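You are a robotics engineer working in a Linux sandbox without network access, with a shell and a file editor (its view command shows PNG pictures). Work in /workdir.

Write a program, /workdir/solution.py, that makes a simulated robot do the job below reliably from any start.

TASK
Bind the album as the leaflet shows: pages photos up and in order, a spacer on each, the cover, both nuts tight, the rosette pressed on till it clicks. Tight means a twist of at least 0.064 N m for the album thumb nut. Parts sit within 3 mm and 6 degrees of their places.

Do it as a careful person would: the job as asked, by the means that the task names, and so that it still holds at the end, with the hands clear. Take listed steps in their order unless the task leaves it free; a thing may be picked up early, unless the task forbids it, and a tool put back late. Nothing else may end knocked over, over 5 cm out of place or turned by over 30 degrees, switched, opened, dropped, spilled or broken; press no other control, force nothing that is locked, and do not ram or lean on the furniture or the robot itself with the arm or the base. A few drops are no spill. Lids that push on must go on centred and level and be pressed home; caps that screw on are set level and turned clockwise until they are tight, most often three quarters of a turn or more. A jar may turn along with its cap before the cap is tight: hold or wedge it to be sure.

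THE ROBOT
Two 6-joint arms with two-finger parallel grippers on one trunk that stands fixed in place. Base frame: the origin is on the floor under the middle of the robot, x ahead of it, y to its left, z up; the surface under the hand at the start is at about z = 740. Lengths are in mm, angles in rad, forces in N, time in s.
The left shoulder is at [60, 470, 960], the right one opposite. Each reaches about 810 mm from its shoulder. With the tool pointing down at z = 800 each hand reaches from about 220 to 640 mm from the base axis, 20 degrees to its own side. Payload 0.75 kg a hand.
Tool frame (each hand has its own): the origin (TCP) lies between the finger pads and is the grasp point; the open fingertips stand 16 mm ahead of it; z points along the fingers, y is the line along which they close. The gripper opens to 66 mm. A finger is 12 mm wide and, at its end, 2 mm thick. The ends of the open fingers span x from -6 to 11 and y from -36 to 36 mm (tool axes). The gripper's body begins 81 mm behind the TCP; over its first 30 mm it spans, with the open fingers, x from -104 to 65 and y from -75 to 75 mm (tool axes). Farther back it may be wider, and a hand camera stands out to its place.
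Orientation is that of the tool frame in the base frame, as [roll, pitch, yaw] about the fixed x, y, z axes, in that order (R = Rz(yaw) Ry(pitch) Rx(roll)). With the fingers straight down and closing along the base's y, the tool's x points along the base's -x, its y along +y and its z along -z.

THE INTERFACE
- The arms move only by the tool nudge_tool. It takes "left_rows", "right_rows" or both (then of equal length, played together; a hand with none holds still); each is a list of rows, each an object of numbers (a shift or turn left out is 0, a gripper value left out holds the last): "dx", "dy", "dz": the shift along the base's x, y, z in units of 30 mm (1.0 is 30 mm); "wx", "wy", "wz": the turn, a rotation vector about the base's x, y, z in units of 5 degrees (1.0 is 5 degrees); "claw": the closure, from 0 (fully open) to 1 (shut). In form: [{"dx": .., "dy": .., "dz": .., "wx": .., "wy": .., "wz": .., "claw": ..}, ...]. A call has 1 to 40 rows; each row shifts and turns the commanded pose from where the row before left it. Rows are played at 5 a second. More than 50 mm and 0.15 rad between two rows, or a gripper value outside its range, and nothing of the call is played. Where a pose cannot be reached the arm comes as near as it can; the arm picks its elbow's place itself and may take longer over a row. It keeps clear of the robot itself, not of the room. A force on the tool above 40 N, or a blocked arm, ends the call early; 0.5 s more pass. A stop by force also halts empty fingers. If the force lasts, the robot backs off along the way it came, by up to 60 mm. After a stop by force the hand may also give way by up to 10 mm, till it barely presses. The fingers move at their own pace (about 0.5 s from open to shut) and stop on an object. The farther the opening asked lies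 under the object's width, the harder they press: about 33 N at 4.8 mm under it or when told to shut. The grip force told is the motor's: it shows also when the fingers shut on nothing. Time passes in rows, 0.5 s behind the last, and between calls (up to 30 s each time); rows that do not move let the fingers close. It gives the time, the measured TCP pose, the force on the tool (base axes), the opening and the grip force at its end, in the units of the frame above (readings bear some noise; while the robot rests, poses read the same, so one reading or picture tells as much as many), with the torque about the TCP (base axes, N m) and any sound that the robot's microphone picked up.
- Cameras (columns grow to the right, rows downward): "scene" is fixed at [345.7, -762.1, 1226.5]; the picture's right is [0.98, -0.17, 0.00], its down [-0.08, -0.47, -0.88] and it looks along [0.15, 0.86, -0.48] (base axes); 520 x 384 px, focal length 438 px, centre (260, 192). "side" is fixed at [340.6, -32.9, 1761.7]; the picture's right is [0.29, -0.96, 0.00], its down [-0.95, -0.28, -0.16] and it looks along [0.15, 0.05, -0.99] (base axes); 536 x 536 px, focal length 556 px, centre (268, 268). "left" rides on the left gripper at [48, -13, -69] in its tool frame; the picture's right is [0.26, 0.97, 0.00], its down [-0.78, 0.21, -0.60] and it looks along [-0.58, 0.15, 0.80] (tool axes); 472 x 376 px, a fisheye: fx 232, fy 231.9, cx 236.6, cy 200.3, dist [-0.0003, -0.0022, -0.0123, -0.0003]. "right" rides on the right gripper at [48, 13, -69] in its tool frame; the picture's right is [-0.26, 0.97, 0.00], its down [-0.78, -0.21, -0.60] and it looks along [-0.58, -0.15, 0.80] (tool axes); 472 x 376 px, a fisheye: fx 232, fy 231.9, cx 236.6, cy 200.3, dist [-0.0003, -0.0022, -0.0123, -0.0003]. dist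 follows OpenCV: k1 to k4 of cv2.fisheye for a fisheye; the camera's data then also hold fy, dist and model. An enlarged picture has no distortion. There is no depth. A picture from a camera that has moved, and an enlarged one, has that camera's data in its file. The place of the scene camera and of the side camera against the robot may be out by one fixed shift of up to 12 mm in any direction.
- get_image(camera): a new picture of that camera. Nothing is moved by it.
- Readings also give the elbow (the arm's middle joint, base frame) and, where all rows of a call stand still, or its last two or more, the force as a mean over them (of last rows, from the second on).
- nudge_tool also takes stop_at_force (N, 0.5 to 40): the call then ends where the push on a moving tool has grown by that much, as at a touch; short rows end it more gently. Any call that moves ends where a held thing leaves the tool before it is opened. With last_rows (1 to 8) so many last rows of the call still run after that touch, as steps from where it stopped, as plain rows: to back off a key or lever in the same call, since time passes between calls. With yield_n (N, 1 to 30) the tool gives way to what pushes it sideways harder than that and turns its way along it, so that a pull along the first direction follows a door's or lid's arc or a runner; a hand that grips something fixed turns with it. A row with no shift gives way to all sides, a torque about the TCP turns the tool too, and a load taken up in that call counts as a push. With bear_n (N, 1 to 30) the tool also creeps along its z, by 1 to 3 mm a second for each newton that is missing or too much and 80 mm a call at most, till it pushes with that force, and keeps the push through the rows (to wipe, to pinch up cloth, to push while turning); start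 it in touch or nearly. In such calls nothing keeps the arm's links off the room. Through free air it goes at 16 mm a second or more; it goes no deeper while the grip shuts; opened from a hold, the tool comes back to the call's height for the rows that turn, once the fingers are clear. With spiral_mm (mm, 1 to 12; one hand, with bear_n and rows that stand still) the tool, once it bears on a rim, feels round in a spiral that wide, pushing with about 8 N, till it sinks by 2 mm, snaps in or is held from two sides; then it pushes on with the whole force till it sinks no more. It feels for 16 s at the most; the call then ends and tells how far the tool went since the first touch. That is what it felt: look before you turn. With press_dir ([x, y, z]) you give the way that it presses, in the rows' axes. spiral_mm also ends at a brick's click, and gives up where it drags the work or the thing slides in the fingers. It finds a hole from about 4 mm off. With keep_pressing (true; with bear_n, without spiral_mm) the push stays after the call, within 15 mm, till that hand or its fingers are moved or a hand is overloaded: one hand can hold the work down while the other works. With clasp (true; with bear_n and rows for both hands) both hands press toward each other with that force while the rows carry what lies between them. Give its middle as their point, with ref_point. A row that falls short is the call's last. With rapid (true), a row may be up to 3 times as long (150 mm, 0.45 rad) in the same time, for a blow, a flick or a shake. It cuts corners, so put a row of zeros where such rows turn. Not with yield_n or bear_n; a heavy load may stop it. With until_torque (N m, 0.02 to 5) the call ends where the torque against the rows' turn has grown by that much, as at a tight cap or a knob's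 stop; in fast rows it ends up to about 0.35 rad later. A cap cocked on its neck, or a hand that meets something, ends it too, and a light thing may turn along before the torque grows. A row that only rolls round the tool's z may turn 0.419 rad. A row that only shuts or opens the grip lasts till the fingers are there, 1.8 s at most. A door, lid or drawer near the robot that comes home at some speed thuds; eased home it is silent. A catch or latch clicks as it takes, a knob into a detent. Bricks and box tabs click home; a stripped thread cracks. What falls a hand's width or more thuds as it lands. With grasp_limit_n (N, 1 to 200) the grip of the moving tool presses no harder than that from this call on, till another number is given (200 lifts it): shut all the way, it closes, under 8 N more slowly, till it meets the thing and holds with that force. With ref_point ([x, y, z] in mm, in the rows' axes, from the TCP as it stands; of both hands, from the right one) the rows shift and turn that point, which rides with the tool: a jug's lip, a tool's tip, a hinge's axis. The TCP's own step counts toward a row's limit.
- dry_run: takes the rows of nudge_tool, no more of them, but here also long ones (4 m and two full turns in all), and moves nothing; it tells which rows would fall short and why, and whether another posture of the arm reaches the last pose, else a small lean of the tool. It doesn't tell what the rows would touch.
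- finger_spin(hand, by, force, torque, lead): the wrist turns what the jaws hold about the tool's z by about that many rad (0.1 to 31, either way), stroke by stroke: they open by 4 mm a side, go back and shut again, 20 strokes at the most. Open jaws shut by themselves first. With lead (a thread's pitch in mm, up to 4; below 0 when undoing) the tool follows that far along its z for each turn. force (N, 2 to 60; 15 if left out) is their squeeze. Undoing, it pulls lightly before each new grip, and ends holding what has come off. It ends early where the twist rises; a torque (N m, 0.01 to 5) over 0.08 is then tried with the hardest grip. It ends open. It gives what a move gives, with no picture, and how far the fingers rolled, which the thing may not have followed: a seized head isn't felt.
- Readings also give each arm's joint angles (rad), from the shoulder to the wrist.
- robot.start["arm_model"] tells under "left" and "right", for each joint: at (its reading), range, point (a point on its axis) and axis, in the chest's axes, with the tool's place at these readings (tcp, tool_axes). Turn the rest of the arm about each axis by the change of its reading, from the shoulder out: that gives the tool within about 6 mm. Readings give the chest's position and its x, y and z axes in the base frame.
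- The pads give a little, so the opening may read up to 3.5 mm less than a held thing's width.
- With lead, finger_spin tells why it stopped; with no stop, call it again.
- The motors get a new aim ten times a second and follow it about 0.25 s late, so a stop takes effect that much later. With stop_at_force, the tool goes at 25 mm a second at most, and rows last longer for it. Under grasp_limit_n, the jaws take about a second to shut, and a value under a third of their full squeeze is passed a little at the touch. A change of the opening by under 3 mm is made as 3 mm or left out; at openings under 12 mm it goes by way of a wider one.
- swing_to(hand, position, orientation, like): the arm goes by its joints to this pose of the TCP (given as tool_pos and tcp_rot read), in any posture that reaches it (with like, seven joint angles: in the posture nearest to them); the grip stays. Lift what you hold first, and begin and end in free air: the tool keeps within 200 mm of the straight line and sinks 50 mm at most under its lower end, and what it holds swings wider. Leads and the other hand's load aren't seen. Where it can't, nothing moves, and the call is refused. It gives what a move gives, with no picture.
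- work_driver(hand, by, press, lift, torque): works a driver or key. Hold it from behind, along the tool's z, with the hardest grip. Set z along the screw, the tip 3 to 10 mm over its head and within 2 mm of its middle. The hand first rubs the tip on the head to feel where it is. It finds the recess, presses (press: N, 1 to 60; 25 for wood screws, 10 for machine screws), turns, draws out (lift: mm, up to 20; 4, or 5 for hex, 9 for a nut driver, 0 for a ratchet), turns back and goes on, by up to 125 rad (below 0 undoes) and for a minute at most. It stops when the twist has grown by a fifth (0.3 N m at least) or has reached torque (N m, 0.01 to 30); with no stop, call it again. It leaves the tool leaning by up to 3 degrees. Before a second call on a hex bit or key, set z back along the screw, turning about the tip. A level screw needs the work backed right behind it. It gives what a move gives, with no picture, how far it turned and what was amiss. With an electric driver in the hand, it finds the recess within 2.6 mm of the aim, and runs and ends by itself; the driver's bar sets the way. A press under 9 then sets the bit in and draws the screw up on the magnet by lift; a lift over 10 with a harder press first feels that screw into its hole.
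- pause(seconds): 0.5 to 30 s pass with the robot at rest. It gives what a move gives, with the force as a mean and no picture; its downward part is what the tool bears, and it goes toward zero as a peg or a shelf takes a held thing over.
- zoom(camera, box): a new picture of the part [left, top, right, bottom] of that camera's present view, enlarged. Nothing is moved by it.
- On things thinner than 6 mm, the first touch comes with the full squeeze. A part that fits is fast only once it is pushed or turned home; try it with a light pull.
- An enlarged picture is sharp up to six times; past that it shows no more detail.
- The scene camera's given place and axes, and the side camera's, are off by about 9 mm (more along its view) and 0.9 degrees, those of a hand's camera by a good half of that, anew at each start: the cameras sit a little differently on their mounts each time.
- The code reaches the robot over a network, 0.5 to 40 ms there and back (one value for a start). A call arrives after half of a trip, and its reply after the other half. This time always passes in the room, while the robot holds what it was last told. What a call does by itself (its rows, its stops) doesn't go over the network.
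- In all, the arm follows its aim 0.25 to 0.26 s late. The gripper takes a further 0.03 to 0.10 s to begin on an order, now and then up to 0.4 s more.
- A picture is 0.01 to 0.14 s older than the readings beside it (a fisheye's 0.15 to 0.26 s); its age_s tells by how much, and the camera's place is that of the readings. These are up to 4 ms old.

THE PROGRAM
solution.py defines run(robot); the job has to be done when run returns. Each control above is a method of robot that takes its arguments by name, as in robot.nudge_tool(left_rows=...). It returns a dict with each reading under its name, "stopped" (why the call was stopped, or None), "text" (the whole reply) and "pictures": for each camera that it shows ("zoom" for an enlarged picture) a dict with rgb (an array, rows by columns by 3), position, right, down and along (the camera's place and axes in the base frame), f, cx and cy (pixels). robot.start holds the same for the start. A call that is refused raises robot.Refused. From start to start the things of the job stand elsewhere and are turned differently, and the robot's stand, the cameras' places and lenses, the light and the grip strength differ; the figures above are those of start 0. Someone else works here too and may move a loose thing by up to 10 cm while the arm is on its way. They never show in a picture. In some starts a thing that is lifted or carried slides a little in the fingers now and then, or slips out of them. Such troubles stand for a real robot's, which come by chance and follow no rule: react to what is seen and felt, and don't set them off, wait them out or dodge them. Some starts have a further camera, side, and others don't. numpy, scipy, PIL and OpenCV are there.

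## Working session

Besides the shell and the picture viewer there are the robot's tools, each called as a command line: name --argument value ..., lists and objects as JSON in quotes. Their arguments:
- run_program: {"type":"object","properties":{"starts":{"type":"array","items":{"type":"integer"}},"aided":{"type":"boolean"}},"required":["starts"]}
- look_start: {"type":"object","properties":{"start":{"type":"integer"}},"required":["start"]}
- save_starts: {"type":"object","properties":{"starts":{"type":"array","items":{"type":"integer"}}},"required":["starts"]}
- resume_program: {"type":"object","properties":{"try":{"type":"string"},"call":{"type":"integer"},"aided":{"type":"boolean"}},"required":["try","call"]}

Start 0 reads:
clock: 0.0
left_tool_pos: [331.0, 123.2, 1042.2]
left_tcp_rot: [3.131, -0.007, 3.138]
left_force: [-0.9, 0.2, -0.2]
left_torque: [0.02, 0.05, 0.02]
left_opening: 66.1
left_grasp_force: 0.1
left_joint angles: [0.908, 0.29, 0.0, 1.241, 0.0, 1.623, 0.904]
left_elbow: [148.0, 357.1, 1230.0]
right_tool_pos: [325.1, -137.3, 1041.0]
right_tcp_rot: [-3.128, -0.01, -3.138]
right_force: [-0.1, 0.0, 1.0]
right_torque: [0.04, 0.01, 0.05]
right_opening: 66.1
right_grasp_force: 0.1
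right_joint angles: [0.899, 0.239, 0.0, 1.321, 0.0, 1.599, 0.894]
right_elbow: [140.0, -369.1, 1237.1]
chest position: [-0.0, 0.0, 959.8]
chest axes: [[1.0, 0.0, 0.0], [0.0, 1.0, 0.0], [0.0, 0.0, 1.0]]
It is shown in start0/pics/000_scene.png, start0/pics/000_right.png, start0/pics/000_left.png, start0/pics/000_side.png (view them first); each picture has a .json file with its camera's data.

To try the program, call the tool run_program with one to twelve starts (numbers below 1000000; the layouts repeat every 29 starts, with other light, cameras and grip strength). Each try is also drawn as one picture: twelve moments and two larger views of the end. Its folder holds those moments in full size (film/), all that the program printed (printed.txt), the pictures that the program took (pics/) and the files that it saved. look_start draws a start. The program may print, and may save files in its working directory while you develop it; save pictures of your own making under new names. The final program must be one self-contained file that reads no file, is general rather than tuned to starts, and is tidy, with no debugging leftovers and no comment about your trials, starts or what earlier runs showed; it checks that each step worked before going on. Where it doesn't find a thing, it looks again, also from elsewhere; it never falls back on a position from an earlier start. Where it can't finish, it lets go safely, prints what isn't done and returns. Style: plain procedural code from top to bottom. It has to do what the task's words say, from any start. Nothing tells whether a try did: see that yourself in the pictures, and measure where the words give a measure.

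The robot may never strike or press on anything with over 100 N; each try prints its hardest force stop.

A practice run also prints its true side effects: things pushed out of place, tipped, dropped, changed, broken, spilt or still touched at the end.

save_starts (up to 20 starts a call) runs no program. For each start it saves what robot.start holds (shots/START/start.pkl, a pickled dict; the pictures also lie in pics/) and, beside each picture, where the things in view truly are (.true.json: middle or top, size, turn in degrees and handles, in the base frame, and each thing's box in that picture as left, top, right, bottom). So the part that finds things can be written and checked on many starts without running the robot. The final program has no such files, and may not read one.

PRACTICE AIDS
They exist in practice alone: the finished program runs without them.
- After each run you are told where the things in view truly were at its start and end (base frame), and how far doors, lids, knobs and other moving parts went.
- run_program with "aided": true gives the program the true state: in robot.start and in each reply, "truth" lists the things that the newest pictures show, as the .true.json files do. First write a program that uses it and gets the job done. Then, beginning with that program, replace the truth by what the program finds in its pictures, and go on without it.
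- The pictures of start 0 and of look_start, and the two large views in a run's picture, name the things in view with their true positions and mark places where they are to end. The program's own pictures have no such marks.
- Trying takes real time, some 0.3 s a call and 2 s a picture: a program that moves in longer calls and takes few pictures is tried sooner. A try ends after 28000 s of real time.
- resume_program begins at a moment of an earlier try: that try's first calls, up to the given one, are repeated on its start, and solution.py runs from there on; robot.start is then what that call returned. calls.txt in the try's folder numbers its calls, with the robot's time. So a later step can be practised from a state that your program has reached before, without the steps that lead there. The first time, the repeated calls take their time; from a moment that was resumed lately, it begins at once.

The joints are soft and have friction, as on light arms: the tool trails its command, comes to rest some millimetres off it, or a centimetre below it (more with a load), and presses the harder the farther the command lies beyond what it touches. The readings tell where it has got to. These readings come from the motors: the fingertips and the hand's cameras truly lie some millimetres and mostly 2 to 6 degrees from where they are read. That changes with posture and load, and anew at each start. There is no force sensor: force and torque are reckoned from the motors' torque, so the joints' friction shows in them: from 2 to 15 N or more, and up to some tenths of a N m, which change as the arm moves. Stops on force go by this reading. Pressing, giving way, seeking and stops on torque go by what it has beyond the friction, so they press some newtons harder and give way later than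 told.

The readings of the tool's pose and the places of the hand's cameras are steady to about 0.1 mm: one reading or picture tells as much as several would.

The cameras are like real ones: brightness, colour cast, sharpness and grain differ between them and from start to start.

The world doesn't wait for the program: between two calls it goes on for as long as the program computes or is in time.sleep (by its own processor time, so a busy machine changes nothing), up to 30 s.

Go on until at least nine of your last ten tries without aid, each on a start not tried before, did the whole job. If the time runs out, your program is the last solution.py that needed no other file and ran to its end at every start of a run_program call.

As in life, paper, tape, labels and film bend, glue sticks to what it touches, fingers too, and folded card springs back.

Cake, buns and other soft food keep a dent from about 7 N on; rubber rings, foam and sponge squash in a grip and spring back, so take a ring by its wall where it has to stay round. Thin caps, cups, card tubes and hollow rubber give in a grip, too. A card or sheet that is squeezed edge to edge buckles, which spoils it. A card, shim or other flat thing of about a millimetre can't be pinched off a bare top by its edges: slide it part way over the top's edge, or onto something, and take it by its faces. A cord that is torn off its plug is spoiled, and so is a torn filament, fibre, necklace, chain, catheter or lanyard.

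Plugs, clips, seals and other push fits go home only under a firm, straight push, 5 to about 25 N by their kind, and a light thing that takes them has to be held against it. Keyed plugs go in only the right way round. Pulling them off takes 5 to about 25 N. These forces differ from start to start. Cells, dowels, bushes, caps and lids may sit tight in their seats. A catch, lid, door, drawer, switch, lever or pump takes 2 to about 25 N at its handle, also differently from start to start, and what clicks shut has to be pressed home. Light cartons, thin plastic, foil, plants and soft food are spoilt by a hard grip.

```bash
cd /workdir; ls -laR . | head -50; cat start0/pics/*.json; nproc; free -g; python3 -V
```

```text
.:
total 16
drwxr-xr-x  4 agent agent 4096 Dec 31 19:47 .
drwxr-xr-x 22 root  root  4096 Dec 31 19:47 ..
drwxr-xr-x  2 agent agent 4096 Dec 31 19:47 pics
drwxr-xr-x  3 agent agent 4096 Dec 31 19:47 start0

./pics:
total 8
drwxr-xr-x 2 agent agent 4096 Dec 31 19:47 .
drwxr-xr-x 4 agent agent 4096 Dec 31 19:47 ..

./start0:
total 12
drwxr-xr-x 3 agent agent 4096 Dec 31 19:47 .
drwxr-xr-x 4 agent agent 4096 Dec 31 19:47 ..
drwxr-xr-x 2 agent agent 4096 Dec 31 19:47 pics

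./start0/pics:
total 1320
drwxr-xr-x 2 agent agent   4096 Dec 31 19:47 .
drwxr-xr-x 3 agent agent   4096 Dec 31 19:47 ..
-rw-r--r-- 1 agent agent    273 Jan  1  1970 000_left.json
-rw-r--r-- 1 agent agent 271871 Jan  1  1970 000_left.png
-rw-r--r-- 1 agent agent    277 Jan  1  1970 000_right.json
-rw-r--r-- 1 agent agent 250353 Jan  1  1970 000_right.png
-rw-r--r-- 1 agent agent    197 Jan  1  1970 000_scene.json
-rw-r--r-- 1 agent agent 280296 Jan  1  1970 000_scene.png
-rw-r--r-- 1 agent agent    194 Jan  1  1970 000_side.json
-rw-r--r-- 1 agent agent 514776 Jan  1  1970 000_side.png
{"position": [283.6, 109.8, 1112.7], "right": [-0.2522, 0.9676, 0.012], "down": [0.7812, 0.1964, 0.5926], "along": [0.571, 0.1588, -0.8054], "f": 232.0, "cx": 236.6, "cy": 200.3, "fy": 231.9, "dist": [-0.0003, -0.0022, -0.0123, -0.0003], "model": "fisheye", "age_s": 0.248}{"position": [277.5, -124.6, 1110.7], "right": [0.2526, 0.9675, -0.0159], "down": [0.7825, -0.1945, 0.5914], "along": [0.569, -0.1619, -0.8063], "f": 232.0, "cx": 236.6, "cy": 200.3, "fy": 231.9, "dist": [-0.0003, -0.0022, -0.0123, -0.0003], "model": "fisheye", "age_s": 0.203}{"position": [345.7, -762.1, 1226.5], "right": [0.9846, -0.1749, 0.0], "down": [-0.0837, -0.4711, -0.8781], "along": [0.1536, 0.8646, -0.4785], "f": 438.3, "cx": 260.0, "cy": 192.0, "age_s": 0.078}{"position": [340.6, -32.9, 1761.7], "right": [0.286, -0.9582, 0.0], "down": [-0.9456, -0.2823, -0.1618], "along": [0.155, 0.0463, -0.9868], "f": 555.5, "cx": 268.0, "cy": 268.0, "age_s": 0.115}2
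               total        used        free      shared  buff/cache   available
Mem:               3           0           3           0           0           3
Swap:              0           0           0
Python 3.13.15
```

View /workdir/start0/pics/000_scene.png

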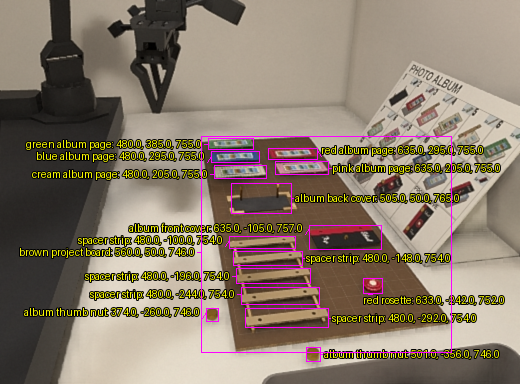

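View /workdir/start0/pics/000_side.png

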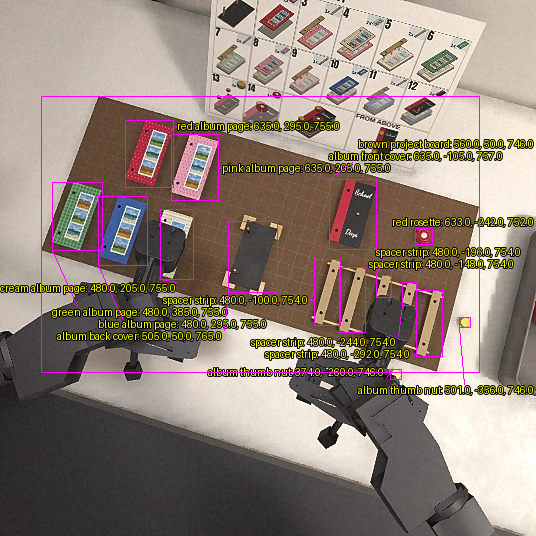

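View /workdir/start0/pics/000_left.png

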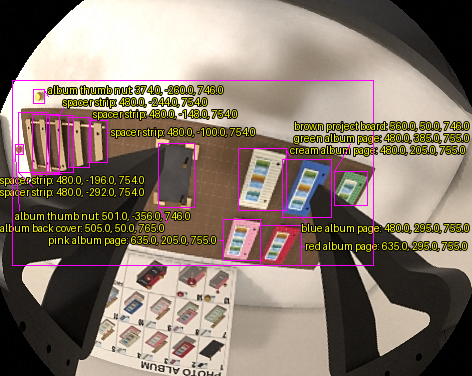

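View /workdir/start0/pics/000_right.png

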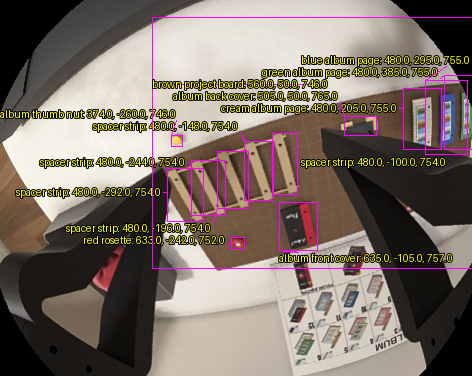

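save_starts --starts '[0,1,2,3,4,5,6,7,8,9,10,11,12,13,14,15,16,17,18,19]'

```text
shots/0: start.pkl, pics/000_scene.true.json, pics/000_right.true.json, pics/000_left.true.json, pics/000_side.true.json
shots/1: start.pkl, pics/000_scene.true.json, pics/000_right.true.json, pics/000_left.true.json, pics/000_side.true.json
shots/2: start.pkl, pics/000_scene.true.json, pics/000_right.true.json, pics/000_left.true.json, pics/000_side.true.json
shots/3: start.pkl, pics/000_scene.true.json, pics/000_right.true.json, pics/000_left.true.json, pics/000_side.true.json
shots/4: start.pkl, pics/000_scene.true.json, pics/000_right.true.json, pics/000_left.true.json, pics/000_side.true.json
shots/5: start.pkl, pics/000_scene.true.json, pics/000_right.true.json, pics/000_left.true.json, pics/000_side.true.json
shots/6: start.pkl, pics/000_scene.true.json, pics/000_right.true.json, pics/000_left.true.json, pics/000_side.true.json
shots/7: start.pkl, pics/000_scene.true.json, pics/000_right.true.json, pics/000_left.true.json, pics/000_side.true.json
shots/8: start.pkl, pics/000_scene.true.json, pics/000_right.true.json, pics/000_left.true.json, pics/000_side.true.json
shots/9: start.pkl, pics/000_scene.true.json, pics/000_right.true.json, pics/000_left.true.json, pics/000_side.true.json
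shots/10: start.pkl, pics/000_scene.true.json, pics/000_right.true.json, pics/000_left.true.json, pics/000_side.true.json
shots/11: start.pkl, pics/000_scene.true.json, pics/000_right.true.json, pics/000_left.true.json, pics/000_side.true.json
shots/12: start.pkl, pics/000_scene.true.json, pics/000_right.true.json, pics/000_left.true.json, pics/000_side.true.json
shots/13: start.pkl, pics/000_scene.true.json, pics/000_right.true.json, pics/000_left.true.json, pics/000_side.true.json
shots/14: start.pkl, pics/000_scene.true.json, pics/000_right.true.json, pics/000_left.true.json, pics/000_side.true.json
shots/15: start.pkl, pics/000_scene.true.json, pics/000_right.true.json, pics/000_left.true.json, pics/000_side.true.json
shots/16: start.pkl, pics/000_scene.true.json, pics/000_right.true.json, pics/000_left.true.json, pics/000_side.true.json
shots/17: start.pkl, pics/000_scene.true.json, pics/000_right.true.json, pics/000_left.true.json, pics/000_side.true.json
shots/18: start.pkl, pics/000_scene.true.json, pics/000_right.true.json, pics/000_left.true.json, pics/000_side.true.json
shots/19: start.pkl, pics/000_scene.true.json, pics/000_right.true.json, pics/000_left.true.json, pics/000_side.true.json
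```

```bash
cd /workdir; ls shots/0 shots/0/pics; cat shots/0/pics/000_scene.true.json; python3 -c "
import pickle
d=pickle.load(open('shots/0/start.pkl','rb'))
for k,v in d.items():
    if k=='pictures': print(k,{c:list(p.keys()) for c,p in v.items()})
    else: print(k,v)
"
```

```text
shots/0:
pics
start.pkl

shots/0/pics:
000_left.json
000_left.png
000_left.true.json
000_right.json
000_right.png
000_right.true.json
000_scene.json
000_scene.png
000_scene.true.json
000_side.json
000_side.png
000_side.true.json
{"time_s": 0.0, "things": [{"name": "red album page", "centre": [635.0, 295.0, 755.0], "size": [56.0, 120.0, 5.0], "yaw": -90.0, "tilt": 0, "foot_top_z": [753.0, 758.0], "box": [268, 148, 317, 159]}, {"name": "spacer strip", "centre": [480.0, -100.0, 754.0], "size": [16.0, 120.0, 3.0], "yaw": -90.0, "tilt": 0, "foot_top_z": [753.0, 756.0], "box": [229, 236, 295, 248]}, {"name": "cream album page", "centre": [480.0, 205.0, 755.0], "size": [56.0, 120.0, 5.0], "yaw": -90.0, "tilt": 0, "foot_top_z": [753.0, 758.0], "box": [214, 165, 266, 178]}, {"name": "spacer strip", "centre": [480.0, -148.0, 754.0], "size": [16.0, 120.0, 3.0], "yaw": -90.0, "tilt": 0, "foot_top_z": [753.0, 756.0], "box": [233, 251, 302, 265]}, {"name": "green album page", "centre": [480.0, 385.0, 755.0], "size": [56.0, 120.0, 5.0], "yaw": -90.0, "tilt": 0, "foot_top_z": [753.0, 758.0], "box": [208, 138, 253, 149]}, {"name": "spacer strip", "centre": [480.0, -196.0, 754.0], "size": [16.0, 120.0, 3.0], "yaw": -90.0, "tilt": 0, "foot_top_z": [753.0, 756.0], "box": [236, 268, 310, 283]}, {"name": "pink album page", "centre": [635.0, 205.0, 755.0], "size": [56.0, 120.0, 5.0], "yaw": -90.0, "tilt": 0, "foot_top_z": [753.0, 758.0], "box": [275, 161, 328, 174]}, {"name": "spacer strip", "centre": [480.0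, -244.0, 754.0], "size": [16.0, 120.0, 3.0], "yaw": -90.0, "tilt": 0, "foot_top_z": [753.0, 756.0], "box": [241, 287, 319, 304]}, {"name": "blue album page", "centre": [480.0, 295.0, 755.0], "size": [56.0, 120.0, 5.0], "yaw": -90.0, "tilt": 0, "foot_top_z": [753.0, 758.0], "box": [211, 151, 259, 162]}, {"name": "spacer strip", "centre": [480.0, -292.0, 754.0], "size": [16.0, 120.0, 3.0], "yaw": -90.0, "tilt": 0, "foot_top_z": [753.0, 756.0], "box": [245, 308, 328, 327]}, {"name": "album front cover", "centre": [635.0, -105.0, 757.0], "size": [58.0, 122.0, 8.0], "yaw": -90.0, "tilt": 0, "foot_top_z": [753.0, 761.0], "box": [309, 225, 381, 249]}, {"name": "album thumb nut", "centre": [374.0, -260.0, 746.0], "size": [18.0, 18.0, 12.0], "yaw": 38.0, "tilt": 0, "foot_top_z": [740.0, 751.0], "box": [206, 308, 218, 321]}, {"name": "album thumb nut", "centre": [501.0, -356.0, 746.0], "size": [18.0, 18.0, 12.0], "yaw": 167.0, "tilt": 0, "foot_top_z": [740.0, 751.0], "box": [306, 347, 320, 361]}, {"name": "red rosette", "centre": [633.0, -242.0, 752.0], "size": [30.0, 30.0, 12.0], "yaw": 150.0, "tilt": 0, "foot_top_z": [746.0, 758.0], "box": [363, 278, 382, 293]}, {"name": "album back cover", "centre": [505.0, 50.0, 765.0], "size": [58.0, 122.0, 38.0], "yaw": -90.0, "tilt": 0, "foot_top_z": [746.0, 784.0], "box": [231, 183, 291, 213]}, {"name": "brown project board", "centre": [560.0, 50.0, 746.0], "size": [760.0, 320.0, 13.0], "yaw": -90.0, "tilt": 0, "foot_top_z": [740.0, 753.0], "box": [201, 136, 451, 352]}]}stopped None
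text clock: 0.0
left_tool_pos: [331.0, 123.2, 1042.2]
left_tcp_rot: [3.131, -0.007, 3.138]
left_force: [-0.9, 0.2, -0.2]
left_torque: [0.02, 0.05, 0.02]
left_opening: 66.1
left_grasp_force: 0.1
left_joint angles: [0.908, 0.29, 0.0, 1.241, 0.0, 1.623, 0.904]
left_elbow: [148.0, 357.1, 1230.0]
right_tool_pos: [325.1, -137.3, 1041.0]
right_tcp_rot: [-3.128, -0.01, -3.138]
right_force: [-0.1, 0.0, 1.0]
right_torque: [0.04, 0.01, 0.05]
right_opening: 66.1
right_grasp_force: 0.1
right_joint angles: [0.899, 0.239, 0.0, 1.321, 0.0, 1.599, 0.894]
right_elbow: [140.0, -369.1, 1237.1]
chest position: [-0.0, 0.0, 959.8]
chest axes: [[1.0, 0.0, 0.0], [0.0, 1.0, 0.0], [0.0, 0.0, 1.0]]
clock 0.0
left_tool_pos [331.0, 123.2, 1042.2]
left_tcp_rot [3.131, -0.007, 3.138]
left_force [-0.9, 0.2, -0.2]
left_torque [0.02, 0.05, 0.02]
left_opening 66.1
left_grasp_force 0.1
left_joint angles [0.908, 0.29, 0.0, 1.241, 0.0, 1.623, 0.904]
left_elbow [148.0, 357.1, 1230.0]
right_tool_pos [325.1, -137.3, 1041.0]
right_tcp_rot [-3.128, -0.01, -3.138]
right_force [-0.1, 0.0, 1.0]
right_torque [0.04, 0.01, 0.05]
right_opening 66.1
right_grasp_force 0.1
right_joint angles [0.899, 0.239, 0.0, 1.321, 0.0, 1.599, 0.894]
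right_elbow [140.0, -369.1, 1237.1]
chest position [-0.0, 0.0, 959.8]
chest axes [[1.0, 0.0, 0.0], [0.0, 1.0, 0.0], [0.0, 0.0, 1.0]]
pictures {'scene': ['position', 'right', 'down', 'along', 'f', 'cx', 'cy', 'age_s', 'rgb'], 'right': ['position', 'right', 'down', 'along', 'f', 'cx', 'cy', 'fy', 'dist', 'model', 'age_s', 'rgb'], 'left': ['position', 'right', 'down', 'along', 'f', 'cx', 'cy', 'fy', 'dist', 'model', 'age_s', 'rgb'], 'side': ['position', 'right', 'down', 'along', 'f', 'cx', 'cy', 'age_s', 'rgb']}
arm_model {'left': {'at': [0.90775, 0.2906, 0.00017, 1.24145, -0.00017, 1.62298, 0.90373], 'range': [[-3.05433, 3.05433], [-1.81514, 1.22173], [0.0, 0.0], [0.03491, 3.10669], [-3.05433, 3.05433], [-1.8326, 2.19911], [-3.05433, 3.05433]], 'point': [[60.0, 470.0, -48.1], [60.0, 470.0, 0.0], [60.0, 470.0, 0.0], [148.0, 357.3, 270.4], [271.0, 199.8, 278.1], [332.6, 121.1, 282.0], [331.7, 122.2, 177.2]], 'axis': [[0.0, 0.0, -1.0], [0.7881, 0.6156, 0.0], [0.0, 0.0, 0.0], [0.7881, 0.6156, 0.0], [-0.6151, 0.7875, -0.0387], [0.7881, 0.6156, 0.0002], [0.0081, -0.0107, 0.9999]], 'slides': [False, False, False, False, False, False, False], 'tcp': [331.0, 123.2, 82.3], 'tool_axes': [[-1.0, 0.0032, 0.0073], [0.0033, 0.9999, 0.0107], [-0.0073, 0.0107, -0.9999]]}, 'right': {'at': [0.89832, 0.23841, 0.0, 1.32139, -0.00017, 1.5989, 0.89378], 'range': [[-3.05433, 3.05433], [-1.81514, 1.22173], [0.0, 0.0], [0.03491, 3.10669], [-3.05433, 3.05433], [-1.8326, 2.19911], [-3.05433, 3.05433]], 'point': [[60.0, -470.0, -48.0], [60.0, -470.0, 0.0], [60.0, -470.0, 0.0], [140.2, -369.3, 277.4], [264.8, -212.8, 279.6], [327.0, -134.6, 280.7], [325.9, -136.0, 176.0]], 'axis': [[0.0, 0.0, 1.0], [-0.7823, 0.6229, 0.0], [0.0, 0.0, 0.0], [-0.7823, 0.6229, 0.0], [0.6229, 0.7823, 0.0109], [-0.7823, 0.6229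, -0.0002], [-0.0106, -0.0136, -0.9999]], 'slides': [False, False, False, False, False, False, False], 'tcp': [325.0, -137.3, 81.0], 'tool_axes': [[-0.9999, -0.0038, 0.0098], [-0.0039, 0.9999, -0.0136], [-0.0098, -0.0136, -0.9999]]}}
```

save_starts --starts '[20,21,22,23,24,25,26,27,28,29,30]'

```text
shots/20: start.pkl, pics/000_scene.true.json, pics/000_right.true.json, pics/000_left.true.json, pics/000_side.true.json
shots/21: start.pkl, pics/000_scene.true.json, pics/000_right.true.json, pics/000_left.true.json, pics/000_side.true.json
shots/22: start.pkl, pics/000_scene.true.json, pics/000_right.true.json, pics/000_left.true.json, pics/000_side.true.json
shots/23: start.pkl, pics/000_scene.true.json, pics/000_right.true.json, pics/000_left.true.json, pics/000_side.true.json
shots/24: start.pkl, pics/000_scene.true.json, pics/000_right.true.json, pics/000_left.true.json, pics/000_side.true.json
shots/25: start.pkl, pics/000_scene.true.json, pics/000_right.true.json, pics/000_left.true.json, pics/000_side.true.json
shots/26: start.pkl, pics/000_scene.true.json, pics/000_right.true.json, pics/000_left.true.json, pics/000_side.true.json
shots/27: start.pkl, pics/000_scene.true.json, pics/000_right.true.json, pics/000_left.true.json, pics/000_side.true.json
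shots/28: start.pkl, pics/000_scene.true.json, pics/000_right.true.json, pics/000_left.true.json, pics/000_side.true.json
shots/29: start.pkl, pics/000_scene.true.json, pics/000_right.true.json, pics/000_left.true.json, pics/000_side.true.json
shots/30: start.pkl, pics/000_scene.true.json, pics/000_right.true.json, pics/000_left.true.json, pics/000_side.true.json
```

```bash
cd /workdir; cat > summ.py <<'E'
import pickle,json,glob
for s in range(31):
    d=pickle.load(open(f'shots/{s}/start.pkl','rb'))
    T={}
    for f in glob.glob(f'shots/{s}/pics/*.true.json'):
        for t in json.load(open(f))['things']:
            T[(t['name'],tuple(t['centre']))]=t
    print('==',s,list(d['pictures']),d['left_tool_pos'],d['right_tool_pos'],d['chest position'], d['pictures']['scene']['position'])
    print('   ','; '.join(f"{k[0].replace('album ','')} {[int(v) for v in k[1]]} {int(t['yaw'])}"+(f" t{t['tilt']}" if t['tilt'] else '') for k,t in sorted(T.items())))
E
python3 summ.py
```

```text
== 0 ['scene', 'right', 'left', 'side'] [331.0, 123.2, 1042.2] [325.1, -137.3, 1041.0] [-0.0, 0.0, 959.8] [ 345.7 -762.1 1226.5]
    back cover [505, 50, 765] -90; front cover [635, -105, 757] -90; thumb nut [374, -260, 746] 38; thumb nut [501, -356, 746] 167; blue page [480, 295, 755] -90; brown project board [560, 50, 746] -90; cream page [480, 205, 755] -90; green page [480, 385, 755] -90; pink page [635, 205, 755] -90; red page [635, 295, 755] -90; red rosette [633, -242, 752] 150; spacer strip [480, -292, 754] -90; spacer strip [480, -244, 754] -90; spacer strip [480, -196, 754] -90; spacer strip [480, -148, 754] -90; spacer strip [480, -100, 754] -90
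== 1 ['scene', 'right', 'left', 'side'] [333.6, 114.7, 990.7] [321.2, -145.1, 1002.8] [0.0, -0.1, 960.0] [ 129.2 -727.4 1087.4]
    back cover [505, 50, 765] -90; front cover [635, -105, 757] -90; thumb nut [428, -348, 746] -21; thumb nut [445, -41, 752] -41; blue page [480, 295, 755] -90; brown project board [560, 50, 746] -90; cream page [480, 205, 755] -90; green page [480, 385, 755] -90; pink page [635, 205, 755] -90; red page [635, 295, 755] -90; red rosette [690, -222, 752] -56; spacer strip [480, -292, 754] -90; spacer strip [480, -244, 754] -90; spacer strip [480, -196, 754] -90; spacer strip [480, -148, 754] -90; spacer strip [480, -100, 754] -90
== 2 ['scene', 'right', 'left', 'side'] [277.2, 79.7, 1064.3] [312.5, -164.9, 1083.0] [0.0, 0.1, 960.0] [ 313.6 -824.  1084.8]
    back cover [505, 0, 765] -90; front cover [635, -155, 757] -90; thumb nut [468, -64, 752] 36; thumb nut [604, -360, 752] 33; blue page [480, 245, 755] -90; brown project board [560, 0, 746] -90; cream page [480, 155, 755] -90; green page [480, 335, 755] -90; pink page [635, 155, 755] -90; red page [635, 245, 755] -90; red rosette [687, -302, 752] 116; spacer strip [480, -342, 754] -90; spacer strip [480, -294, 754] -90; spacer strip [480, -246, 754] -90; spacer strip [480, -198, 754] -90; spacer strip [480, -150, 754] -90
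== 3 ['scene', 'right', 'left', 'side'] [286.1, 35.8, 1059.9] [374.2, -268.4, 999.0] [0.2, 0.2, 959.9] [  -5.9 -735.8 1156.5]
    back cover [505, 0, 765] -90; front cover [635, -155, 757] -90; thumb nut [332, -427, 746] -164; thumb nut [598, -347, 752] 124; blue page [480, 245, 755] -90; brown project board [560, 0, 746] -90; cream page [480, 155, 755] -90; green page [480, 335, 755] -90; pink page [635, 155, 755] -90; red page [635, 245, 755] -90; red rosette [698, -246, 752] 28; spacer strip [480, -342, 754] -90; spacer strip [480, -294, 754] -90; spacer strip [480, -246, 754] -90; spacer strip [480, -198, 754] -90; spacer strip [480, -150, 754] -90
== 4 ['scene', 'right', 'left', 'side'] [340.0, 92.5, 1007.6] [363.3, -205.6, 994.2] [-0.1, 0.0, 960.0] [ 276.  -753.3 1234.8]
    back cover [505, 50, 765] -90; front cover [635, -105, 757] -90; thumb nut [505, -347, 746] -57; thumb nut [568, -326, 752] -89; blue page [480, 295, 755] -90; brown project board [560, 50, 746] -90; cream page [480, 205, 755] -90; green page [480, 385, 755] -90; pink page [635, 205, 755] -90; red page [635, 295, 755] -90; red rosette [677, -301, 752] 66; spacer strip [480, -292, 754] -90; spacer strip [480, -244, 754] -90; spacer strip [480, -196, 754] -90; spacer strip [480, -148, 754] -90; spacer strip [480, -100, 754] -90
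== 5 ['scene', 'right', 'left', 'side'] [346.3, 64.8, 1035.5] [421.1, -297.1, 1022.5] [-0.1, 0.1, 959.9] [  91.6 -711.1 1115.7]
    back cover [555, 0, 765] -90; front cover [685, -155, 757] -90; thumb nut [388, -344, 746] -33; thumb nut [499, -111, 752] -113; blue page [530, 245, 755] -90; brown project board [610, 0, 746] -90; cream page [530, 155, 755] -90; green page [530, 335, 755] -90; pink page [685, 155, 755] -90; red page [685, 245, 755] -90; red rosette [659, -328, 752] -145; spacer strip [530, -342, 754] -90; spacer strip [530, -294, 754] -90; spacer strip [530, -246, 754] -90; spacer strip [530, -198, 754] -90; spacer strip [530, -150, 754] -90
== 6 ['scene', 'right', 'left', 'side'] [326.4, 133.7, 1036.9] [317.2, -155.7, 1046.5] [0.1, 0.1, 960.1] [ 271.2 -757.2 1210.3]
    back cover [505, 50, 765] -90; front cover [635, -105, 757] -90; thumb nut [554, -358, 746] -99; thumb nut [571, -181, 752] -81; blue page [480, 295, 755] -90; brown project board [560, 50, 746] -90; cream page [480, 205, 755] -90; green page [480, 385, 755] -90; pink page [635, 205, 755] -90; red page [635, 295, 755] -90; red rosette [729, -190, 750] -102 t16; spacer strip [480, -292, 754] -90; spacer strip [480, -244, 754] -90; spacer strip [480, -196, 754] -90; spacer strip [480, -148, 754] -90; spacer strip [480, -100, 754] -90
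== 7 ['scene', 'right', 'left', 'side'] [308.5, 173.1, 1068.0] [332.2, -118.0, 983.9] [-0.0, 0.0, 959.9] [ 208.7 -718.4 1232.4]
    back cover [505, 50, 765] -90; front cover [635, -105, 757] -90; thumb nut [389, 59, 746] -69; thumb nut [543, -349, 746] -158; blue page [480, 295, 755] -90; brown project board [560, 50, 746] -90; cream page [480, 205, 755] -90; green page [480, 385, 755] -90; pink page [635, 205, 755] -90; red page [635, 295, 755] -90; red rosette [677, -235, 752] -46; spacer strip [480, -292, 754] -90; spacer strip [480, -244, 754] -90; spacer strip [480, -196, 754] -90; spacer strip [480, -148, 754] -90; spacer strip [480, -100, 754] -90
== 8 ['scene', 'right', 'left', 'side'] [310.0, 170.1, 1059.9] [259.0, -127.1, 1078.7] [-0.0, -0.2, 959.9] [ 147.7 -688.3 1232.6]
    back cover [505, 100, 765] -90; front cover [635, -55, 757] -90; thumb nut [368, 44, 746] 112; thumb nut [586, -332, 746] -149; blue page [480, 345, 755] -90; brown project board [560, 100, 746] -90; cream page [480, 255, 755] -90; green page [480, 435, 755] -90; pink page [635, 255, 755] -90; red page [635, 345, 755] -90; red rosette [711, -163, 752] 45; spacer strip [480, -242, 754] -90; spacer strip [480, -194, 754] -90; spacer strip [480, -146, 754] -90; spacer strip [480, -98, 754] -90; spacer strip [480, -50, 754] -90
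== 9 ['scene', 'right', 'left', 'side'] [319.4, 151.0, 1035.0] [331.3, -119.3, 1002.6] [0.0, 0.1, 959.9] [ 199.7 -750.8 1064.1]
    back cover [505, 50, 765] -90; front cover [635, -105, 757] -90; thumb nut [434, -36, 752] -159; thumb nut [581, -293, 752] -75; blue page [480, 295, 755] -90; brown project board [560, 50, 746] -90; cream page [480, 205, 755] -90; green page [480, 385, 755] -90; pink page [635, 205, 755] -90; red page [635, 295, 755] -90; red rosette [679, -253, 752] -21; spacer strip [480, -292, 754] -90; spacer strip [480, -244, 754] -90; spacer strip [480, -196, 754] -90; spacer strip [480, -148, 754] -90; spacer strip [480, -100, 754] -90
== 10 ['scene', 'right', 'left', 'side'] [324.0, 141.1, 1046.1] [332.7, -115.9, 1025.6] [0.1, -0.1, 960.2] [  67.3 -698.5 1147.1]
    back cover [505, 50, 765] -90; front cover [635, -105, 757] -90; thumb nut [578, -197, 752] -117; thumb nut [602, -350, 746] 156; blue page [480, 295, 755] -90; brown project board [560, 50, 746] -90; cream page [480, 205, 755] -90; green page [480, 385, 755] -90; pink page [635, 205, 755] -90; red page [635, 295, 755] -90; red rosette [680, -238, 752] -132; spacer strip [480, -292, 754] -90; spacer strip [480, -244, 754] -90; spacer strip [480, -196, 754] -90; spacer strip [480, -148, 754] -90; spacer strip [480, -100, 754] -90
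== 11 ['scene', 'right', 'left', 'side'] [262.1, 123.0, 1068.4] [338.1, -99.4, 1036.1] [0.1, -0.0, 959.9] [ 337.5 -687.6 1263.9]
    back cover [505, 100, 765] -90; front cover [635, -55, 757] -90; thumb nut [438, -297, 746] -133; thumb nut [502, -15, 752] 169; blue page [480, 345, 755] -90; brown project board [560, 100, 746] -90; cream page [480, 255, 755] -90; green page [480, 435, 755] -90; pink page [635, 255, 755] -90; red page [635, 345, 755] -90; red rosette [716, -170, 752] -31; spacer strip [480, -242, 754] -90; spacer strip [480, -194, 754] -90; spacer strip [480, -146, 754] -90; spacer strip [480, -98, 754] -90; spacer strip [480, -50, 754] -90
== 12 ['scene', 'right', 'left', 'side'] [373.5, 186.3, 973.5] [334.2, -110.9, 977.8] [0.1, -0.2, 959.9] [ 139.1 -618.5 1238. ]
    back cover [505, 100, 765] -90; front cover [635, -55, 757] -90; thumb nut [409, 34, 752] 111; thumb nut [477, 29, 752] 113; blue page [480, 345, 755] -90; brown project board [560, 100, 746] -90; cream page [480, 255, 755] -90; green page [480, 435, 755] -90; pink page [635, 255, 755] -90; red page [635, 345, 755] -90; red rosette [621, -141, 752] -34; spacer strip [480, -242, 754] -90; spacer strip [480, -194, 754] -90; spacer strip [480, -146, 754] -90; spacer strip [480, -98, 754] -90; spacer strip [480, -50, 754] -90
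== 13 ['scene', 'right', 'left', 'side'] [347.9, 53.3, 981.6] [441.5, -286.2, 1013.8] [-0.1, -0.1, 959.9] [  103.4 -1187.9  1131.7]
    back cover [505, -50, 765] -90; front cover [635, -205, 757] -90; thumb nut [410, -440, 746] -148; thumb nut [449, -111, 752] -70; blue page [480, 195, 755] -90; brown project board [560, -50, 746] -90; cream page [480, 105, 755] -90; green page [480, 285, 755] -90; pink page [635, 105, 755] -90; red page [635, 195, 755] -90; red rosette [670, -361, 752] 165; spacer strip [480, -392, 754] -90; spacer strip [480, -344, 754] -90; spacer strip [480, -296, 754] -90; spacer strip [480, -248, 754] -90; spacer strip [480, -200, 754] -90
== 14 ['scene', 'right', 'left', 'side'] [335.4, 110.5, 1026.6] [371.0, -190.5, 1023.4] [0.1, -0.2, 960.1] [  29.5 -703.5 1093.2]
    back cover [505, 50, 765] -90; front cover [635, -105, 757] -90; thumb nut [388, -279, 746] 113; thumb nut [561, -374, 746] 58; blue page [480, 295, 755] -90; brown project board [560, 50, 746] -90; cream page [480, 205, 755] -90; green page [480, 385, 755] -90; pink page [635, 205, 755] -90; red page [635, 295, 755] -90; red rosette [659, -319, 752] -117; spacer strip [480, -292, 754] -90; spacer strip [480, -244, 754] -90; spacer strip [480, -196, 754] -90; spacer strip [480, -148, 754] -90; spacer strip [480, -100, 754] -90
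== 15 ['scene', 'right', 'left', 'side'] [274.5, 89.0, 1072.6] [372.6, -188.2, 1027.0] [-0.1, -0.0, 960.1] [ -50.5 -999.9 1296.5]
    back cover [505, 50, 765] -90; front cover [635, -105, 757] -90; thumb nut [438, -367, 746] 67; thumb nut [580, -308, 752] 157; blue page [480, 295, 755] -90; brown project board [560, 50, 746] -90; cream page [480, 205, 755] -90; green page [480, 385, 755] -90; pink page [635, 205, 755] -90; red page [635, 295, 755] -90; red rosette [633, -273, 752] -97; spacer strip [480, -292, 754] -90; spacer strip [480, -244, 754] -90; spacer strip [480, -196, 754] -90; spacer strip [480, -148, 754] -90; spacer strip [480, -100, 754] -90
== 16 ['scene', 'right', 'left', 'side'] [322.7, 144.1, 1058.4] [372.3, -186.3, 984.7] [0.1, -0.1, 959.9] [ 202.1 -766.1 1107.1]
    back cover [555, 0, 765] -90; front cover [685, -155, 757] -90; thumb nut [463, -76, 752] -26; thumb nut [503, -85, 752] 79; blue page [530, 245, 755] -90; brown project board [610, 0, 746] -90; cream page [530, 155, 755] -90; green page [530, 335, 755] -90; pink page [685, 155, 755] -90; red page [685, 245, 755] -90; red rosette [669, -337, 752] -17; spacer strip [530, -342, 754] -90; spacer strip [530, -294, 754] -90; spacer strip [530, -246, 754] -90; spacer strip [530, -198, 754] -90; spacer strip [530, -150, 754] -90
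== 17 ['scene', 'right', 'left', 'side'] [368.4, 196.4, 1038.1] [332.9, -115.2, 1006.6] [-0.1, 0.0, 960.0] [ 244.2 -699.  1271.2]
    back cover [505, 50, 765] -90; front cover [635, -105, 757] -90; thumb nut [341, 13, 746] 116; thumb nut [412, -53, 752] 23; blue page [480, 295, 755] -90; brown project board [560, 50, 746] -90; cream page [480, 205, 755] -90; green page [480, 385, 755] -90; pink page [635, 205, 755] -90; red page [635, 295, 755] -90; red rosette [668, -275, 752] 60; spacer strip [480, -292, 754] -90; spacer strip [480, -244, 754] -90; spacer strip [480, -196, 754] -90; spacer strip [480, -148, 754] -90; spacer strip [480, -100, 754] -90
== 18 ['scene', 'right', 'left', 'side'] [320.2, 150.6, 1043.2] [338.8, -97.7, 1031.3] [-0.0, -0.2, 959.9] [ 319.5 -749.  1258.7]
    back cover [505, 50, 765] -90; front cover [635, -105, 757] -90; thumb nut [407, 36, 752] -61; thumb nut [466, -360, 746] 153; blue page [480, 295, 755] -90; brown project board [560, 50, 746] -90; cream page [480, 205, 755] -90; green page [480, 385, 755] -90; pink page [635, 205, 755] -90; red page [635, 295, 755] -90; red rosette [646, -250, 752] -158; spacer strip [480, -292, 754] -90; spacer strip [480, -244, 754] -90; spacer strip [480, -196, 754] -90; spacer strip [480, -148, 754] -90; spacer strip [480, -100, 754] -90
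== 19 ['scene', 'right', 'left', 'side'] [335.4, 109.4, 1021.1] [337.4, -246.0, 1076.9] [0.1, 0.0, 959.9] [ 301.1 -842.5 1203.9]
    back cover [505, 0, 765] -90; front cover [635, -155, 757] -90; thumb nut [549, -431, 746] 138; thumb nut [568, -378, 752] -102; blue page [480, 245, 755] -90; brown project board [560, 0, 746] -90; cream page [480, 155, 755] -90; green page [480, 335, 755] -90; pink page [635, 155, 755] -90; red page [635, 245, 755] -90; red rosette [678, -235, 752] 16; spacer strip [480, -342, 754] -90; spacer strip [480, -294, 754] -90; spacer strip [480, -246, 754] -90; spacer strip [480, -198, 754] -90; spacer strip [480, -150, 754] -90
== 20 ['scene', 'right', 'left', 'side'] [338.6, 97.6, 994.0] [311.0, -166.9, 1068.6] [-0.0, -0.0, 959.9] [  -49.8 -1037.   1270. ]
    back cover [505, 0, 765] -90; front cover [635, -155, 757] -90; thumb nut [402, -56, 752] 36; thumb nut [443, -396, 746] 121; blue page [480, 245, 755] -90; brown project board [560, 0, 746] -90; cream page [480, 155, 755] -90; green page [480, 335, 755] -90; pink page [635, 155, 755] -90; red page [635, 245, 755] -90; red rosette [630, -335, 752] 93; spacer strip [480, -342, 754] -90; spacer strip [480, -294, 754] -90; spacer strip [480, -246, 754] -90; spacer strip [480, -198, 754] -90; spacer strip [480, -150, 754] -90
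== 21 ['scene', 'right', 'left', 'side'] [343.3, 79.8, 1027.6] [376.4, -178.1, 986.6] [-0.1, 0.2, 960.1] [ 201.3 -778.5 1135.6]
    back cover [505, 50, 765] -90; front cover [635, -105, 757] -90; thumb nut [439, -373, 746] -26; thumb nut [505, -381, 746] -162; blue page [480, 295, 755] -90; brown project board [560, 50, 746] -90; cream page [480, 205, 755] -90; green page [480, 385, 755] -90; pink page [635, 205, 755] -90; red page [635, 295, 755] -90; red rosette [651, -302, 752] -38; spacer strip [480, -292, 754] -90; spacer strip [480, -244, 754] -90; spacer strip [480, -196, 754] -90; spacer strip [480, -148, 754] -90; spacer strip [480, -100, 754] -90
== 22 ['scene', 'right', 'left', 'side'] [327.8, 131.7, 1030.6] [302.8, -182.5, 1070.6] [0.1, 0.2, 960.0] [  55.2 -663.5 1225.3]
    back cover [505, 50, 765] -90; front cover [635, -105, 757] -90; thumb nut [362, -353, 746] -147; thumb nut [415, 17, 752] 75; blue page [480, 295, 755] -90; brown project board [560, 50, 746] -90; cream page [480, 205, 755] -90; green page [480, 385, 755] -90; pink page [635, 205, 755] -90; red page [635, 295, 755] -90; red rosette [688, -206, 752] 104; spacer strip [480, -292, 754] -90; spacer strip [480, -244, 754] -90; spacer strip [480, -196, 754] -90; spacer strip [480, -148, 754] -90; spacer strip [480, -100, 754] -90
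== 23 ['scene', 'right', 'left', 'side'] [337.6, 102.9, 1047.5] [441.8, -330.1, 1030.7] [0.1, 0.2, 960.0] [   88.7 -1095.9  1342.7]
    back cover [505, 0, 765] -90; front cover [635, -155, 757] -90; thumb nut [548, -391, 746] 138; thumb nut [574, -347, 752] -153; blue page [480, 245, 755] -90; brown project board [560, 0, 746] -90; cream page [480, 155, 755] -90; green page [480, 335, 755] -90; pink page [635, 155, 755] -90; red page [635, 245, 755] -90; red rosette [639, -384, 751] 79 t22; spacer strip [480, -342, 754] -90; spacer strip [480, -294, 754] -90; spacer strip [480, -246, 754] -90; spacer strip [480, -198, 754] -90; spacer strip [480, -150, 754] -90
== 24 ['scene', 'right', 'left', 'side'] [326.7, 134.2, 1055.2] [360.4, -210.2, 1003.2] [0.1, 0.1, 960.1] [  146.2 -1145.6  1111.6]
    back cover [505, 50, 765] -90; front cover [635, -105, 757] -90; thumb nut [519, -376, 746] -147; thumb nut [568, -376, 746] 33; blue page [480, 295, 755] -90; brown project board [560, 50, 746] -90; cream page [480, 205, 755] -90; green page [480, 385, 755] -90; pink page [635, 205, 755] -90; red page [635, 295, 755] -90; red rosette [625, -189, 752] 111; spacer strip [480, -292, 754] -90; spacer strip [480, -244, 754] -90; spacer strip [480, -196, 754] -90; spacer strip [480, -148, 754] -90; spacer strip [480, -100, 754] -90
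== 25 ['scene', 'right', 'left', 'side'] [263.2, 118.9, 1066.4] [312.2, -165.1, 1078.0] [0.0, -0.0, 959.9] [  79.8 -684.3 1137.1]
    back cover [505, 50, 765] -90; front cover [635, -105, 757] -90; thumb nut [385, -207, 746] 39; thumb nut [475, -57, 752] 177; blue page [480, 295, 755] -90; brown project board [560, 50, 746] -90; cream page [480, 205, 755] -90; green page [480, 385, 755] -90; pink page [635, 205, 755] -90; red page [635, 295, 755] -90; red rosette [686, -279, 752] -159; spacer strip [480, -292, 754] -90; spacer strip [480, -244, 754] -90; spacer strip [480, -196, 754] -90; spacer strip [480, -148, 754] -90; spacer strip [480, -100, 754] -90
== 26 ['scene', 'right', 'left', 'side'] [336.3, 104.8, 985.0] [317.6, -153.8, 1031.2] [0.1, -0.1, 960.0] [ 269.1 -759.9 1246.5]
    back cover [505, 50, 765] -90; front cover [635, -105, 757] -90; thumb nut [386, -118, 746] -146; thumb nut [510, -378, 746] 160; blue page [480, 295, 755] -90; brown project board [560, 50, 746] -90; cream page [480, 205, 755] -90; green page [480, 385, 755] -90; pink page [635, 205, 755] -90; red page [635, 295, 755] -90; red rosette [668, -290, 752] 30; spacer strip [480, -292, 754] -90; spacer strip [480, -244, 754] -90; spacer strip [480, -196, 754] -90; spacer strip [480, -148, 754] -90; spacer strip [480, -100, 754] -90
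== 27 ['scene', 'right', 'left', 'side'] [277.4, 79.7, 1065.1] [311.7, -166.1, 1053.2] [0.1, -0.1, 960.0] [  33.2 -643.1 1237.4]
    back cover [505, 50, 765] -90; front cover [635, -105, 757] -90; thumb nut [392, -288, 748] 143 t29; thumb nut [435, -371, 746] -177; blue page [480, 295, 755] -90; brown project board [560, 50, 746] -90; cream page [480, 205, 755] -90; green page [480, 385, 755] -90; pink page [635, 205, 755] -90; red page [635, 295, 755] -90; red rosette [633, -298, 752] -24; spacer strip [480, -292, 754] -90; spacer strip [480, -244, 754] -90; spacer strip [480, -196, 754] -90; spacer strip [480, -148, 754] -90; spacer strip [480, -100, 754] -90
== 28 ['scene', 'right', 'left', 'side'] [272.4, 96.1, 1062.8] [330.7, -122.7, 993.0] [0.1, -0.1, 960.2] [ 236.4 -739.3 1156. ]
    back cover [505, 100, 765] -90; front cover [635, -55, 757] -90; thumb nut [480, -335, 746] 62; thumb nut [588, -299, 746] 107; blue page [480, 345, 755] -90; brown project board [560, 100, 746] -90; cream page [480, 255, 755] -90; green page [480, 435, 755] -90; pink page [635, 255, 755] -90; red page [635, 345, 755] -90; red rosette [627, -229, 752] -98; spacer strip [480, -242, 754] -90; spacer strip [480, -194, 754] -90; spacer strip [480, -146, 754] -90; spacer strip [480, -98, 754] -90; spacer strip [480, -50, 754] -90
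== 29 ['scene', 'right', 'left', 'side'] [280.6, 68.3, 1070.3] [314.8, -160.5, 1043.7] [0.0, -0.1, 960.0] [  34.7 -656.7 1172.3]
    back cover [505, 50, 765] -90; front cover [635, -105, 757] -90; thumb nut [374, -260, 746] 38; thumb nut [501, -356, 746] 167; blue page [480, 295, 755] -90; brown project board [560, 50, 746] -90; cream page [480, 205, 755] -90; green page [480, 385, 755] -90; pink page [635, 205, 755] -90; red page [635, 295, 755] -90; red rosette [633, -242, 752] 150; spacer strip [480, -292, 754] -90; spacer strip [480, -244, 754] -90; spacer strip [480, -196, 754] -90; spacer strip [480, -148, 754] -90; spacer strip [480, -100, 754] -90
== 30 ['scene', 'right', 'left', 'side'] [264.3, 117.5, 1083.1] [353.0, -223.4, 1050.6] [-0.0, -0.1, 960.0] [ 102.1 -676.  1209. ]
    back cover [505, 50, 765] -90; front cover [635, -105, 757] -90; thumb nut [428, -348, 746] -21; thumb nut [445, -41, 752] -40; blue page [480, 295, 755] -90; cream page [480, 205, 755] -90; green page [480, 385, 755] -90; pink page [635, 205, 755] -90; red page [635, 295, 755] -90; red rosette [690, -222, 752] -56; spacer strip [480, -292, 754] -90; spacer strip [480, -244, 754] -90; spacer strip [480, -196, 754] -90; spacer strip [480, -148, 754] -90; spacer strip [480, -100, 754] -90
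```

```bash
cd /workdir; mkdir -p v; cat > mont.py <<'E'
import pickle,sys,numpy as np
from PIL import Image,ImageDraw
def mont(ims,cols,name,labels=None):
    w=max(i.shape[1] for i in ims);h=max(i.shape[0] for i in ims)
    rows=(len(ims)+cols-1)//cols
    M=Image.new('RGB',(w*cols,h*rows))
    for k,i in enumerate(ims):
        M.paste(Image.fromarray(np.ascontiguousarray(i).astype(np.uint8)),((k%cols)*w,(k//cols)*h))
        if labels: ImageDraw.Draw(M).text(((k%cols)*w+3,(k//cols)*h+3),str(labels[k]),fill=(255,255,0))
    M.save(name)
if __name__=='__main__':
    D=[pickle.load(open(f'shots/{s}/start.pkl','rb')) for s in range(31)]
    for a in (0,12):
        mont([d['pictures']['scene']['rgb'] for d in D[a:a+12]],3,f'v/scene{a}.png',list(range(a,a+12)))
E
python3 mont.py
```

```text
(no output)
```

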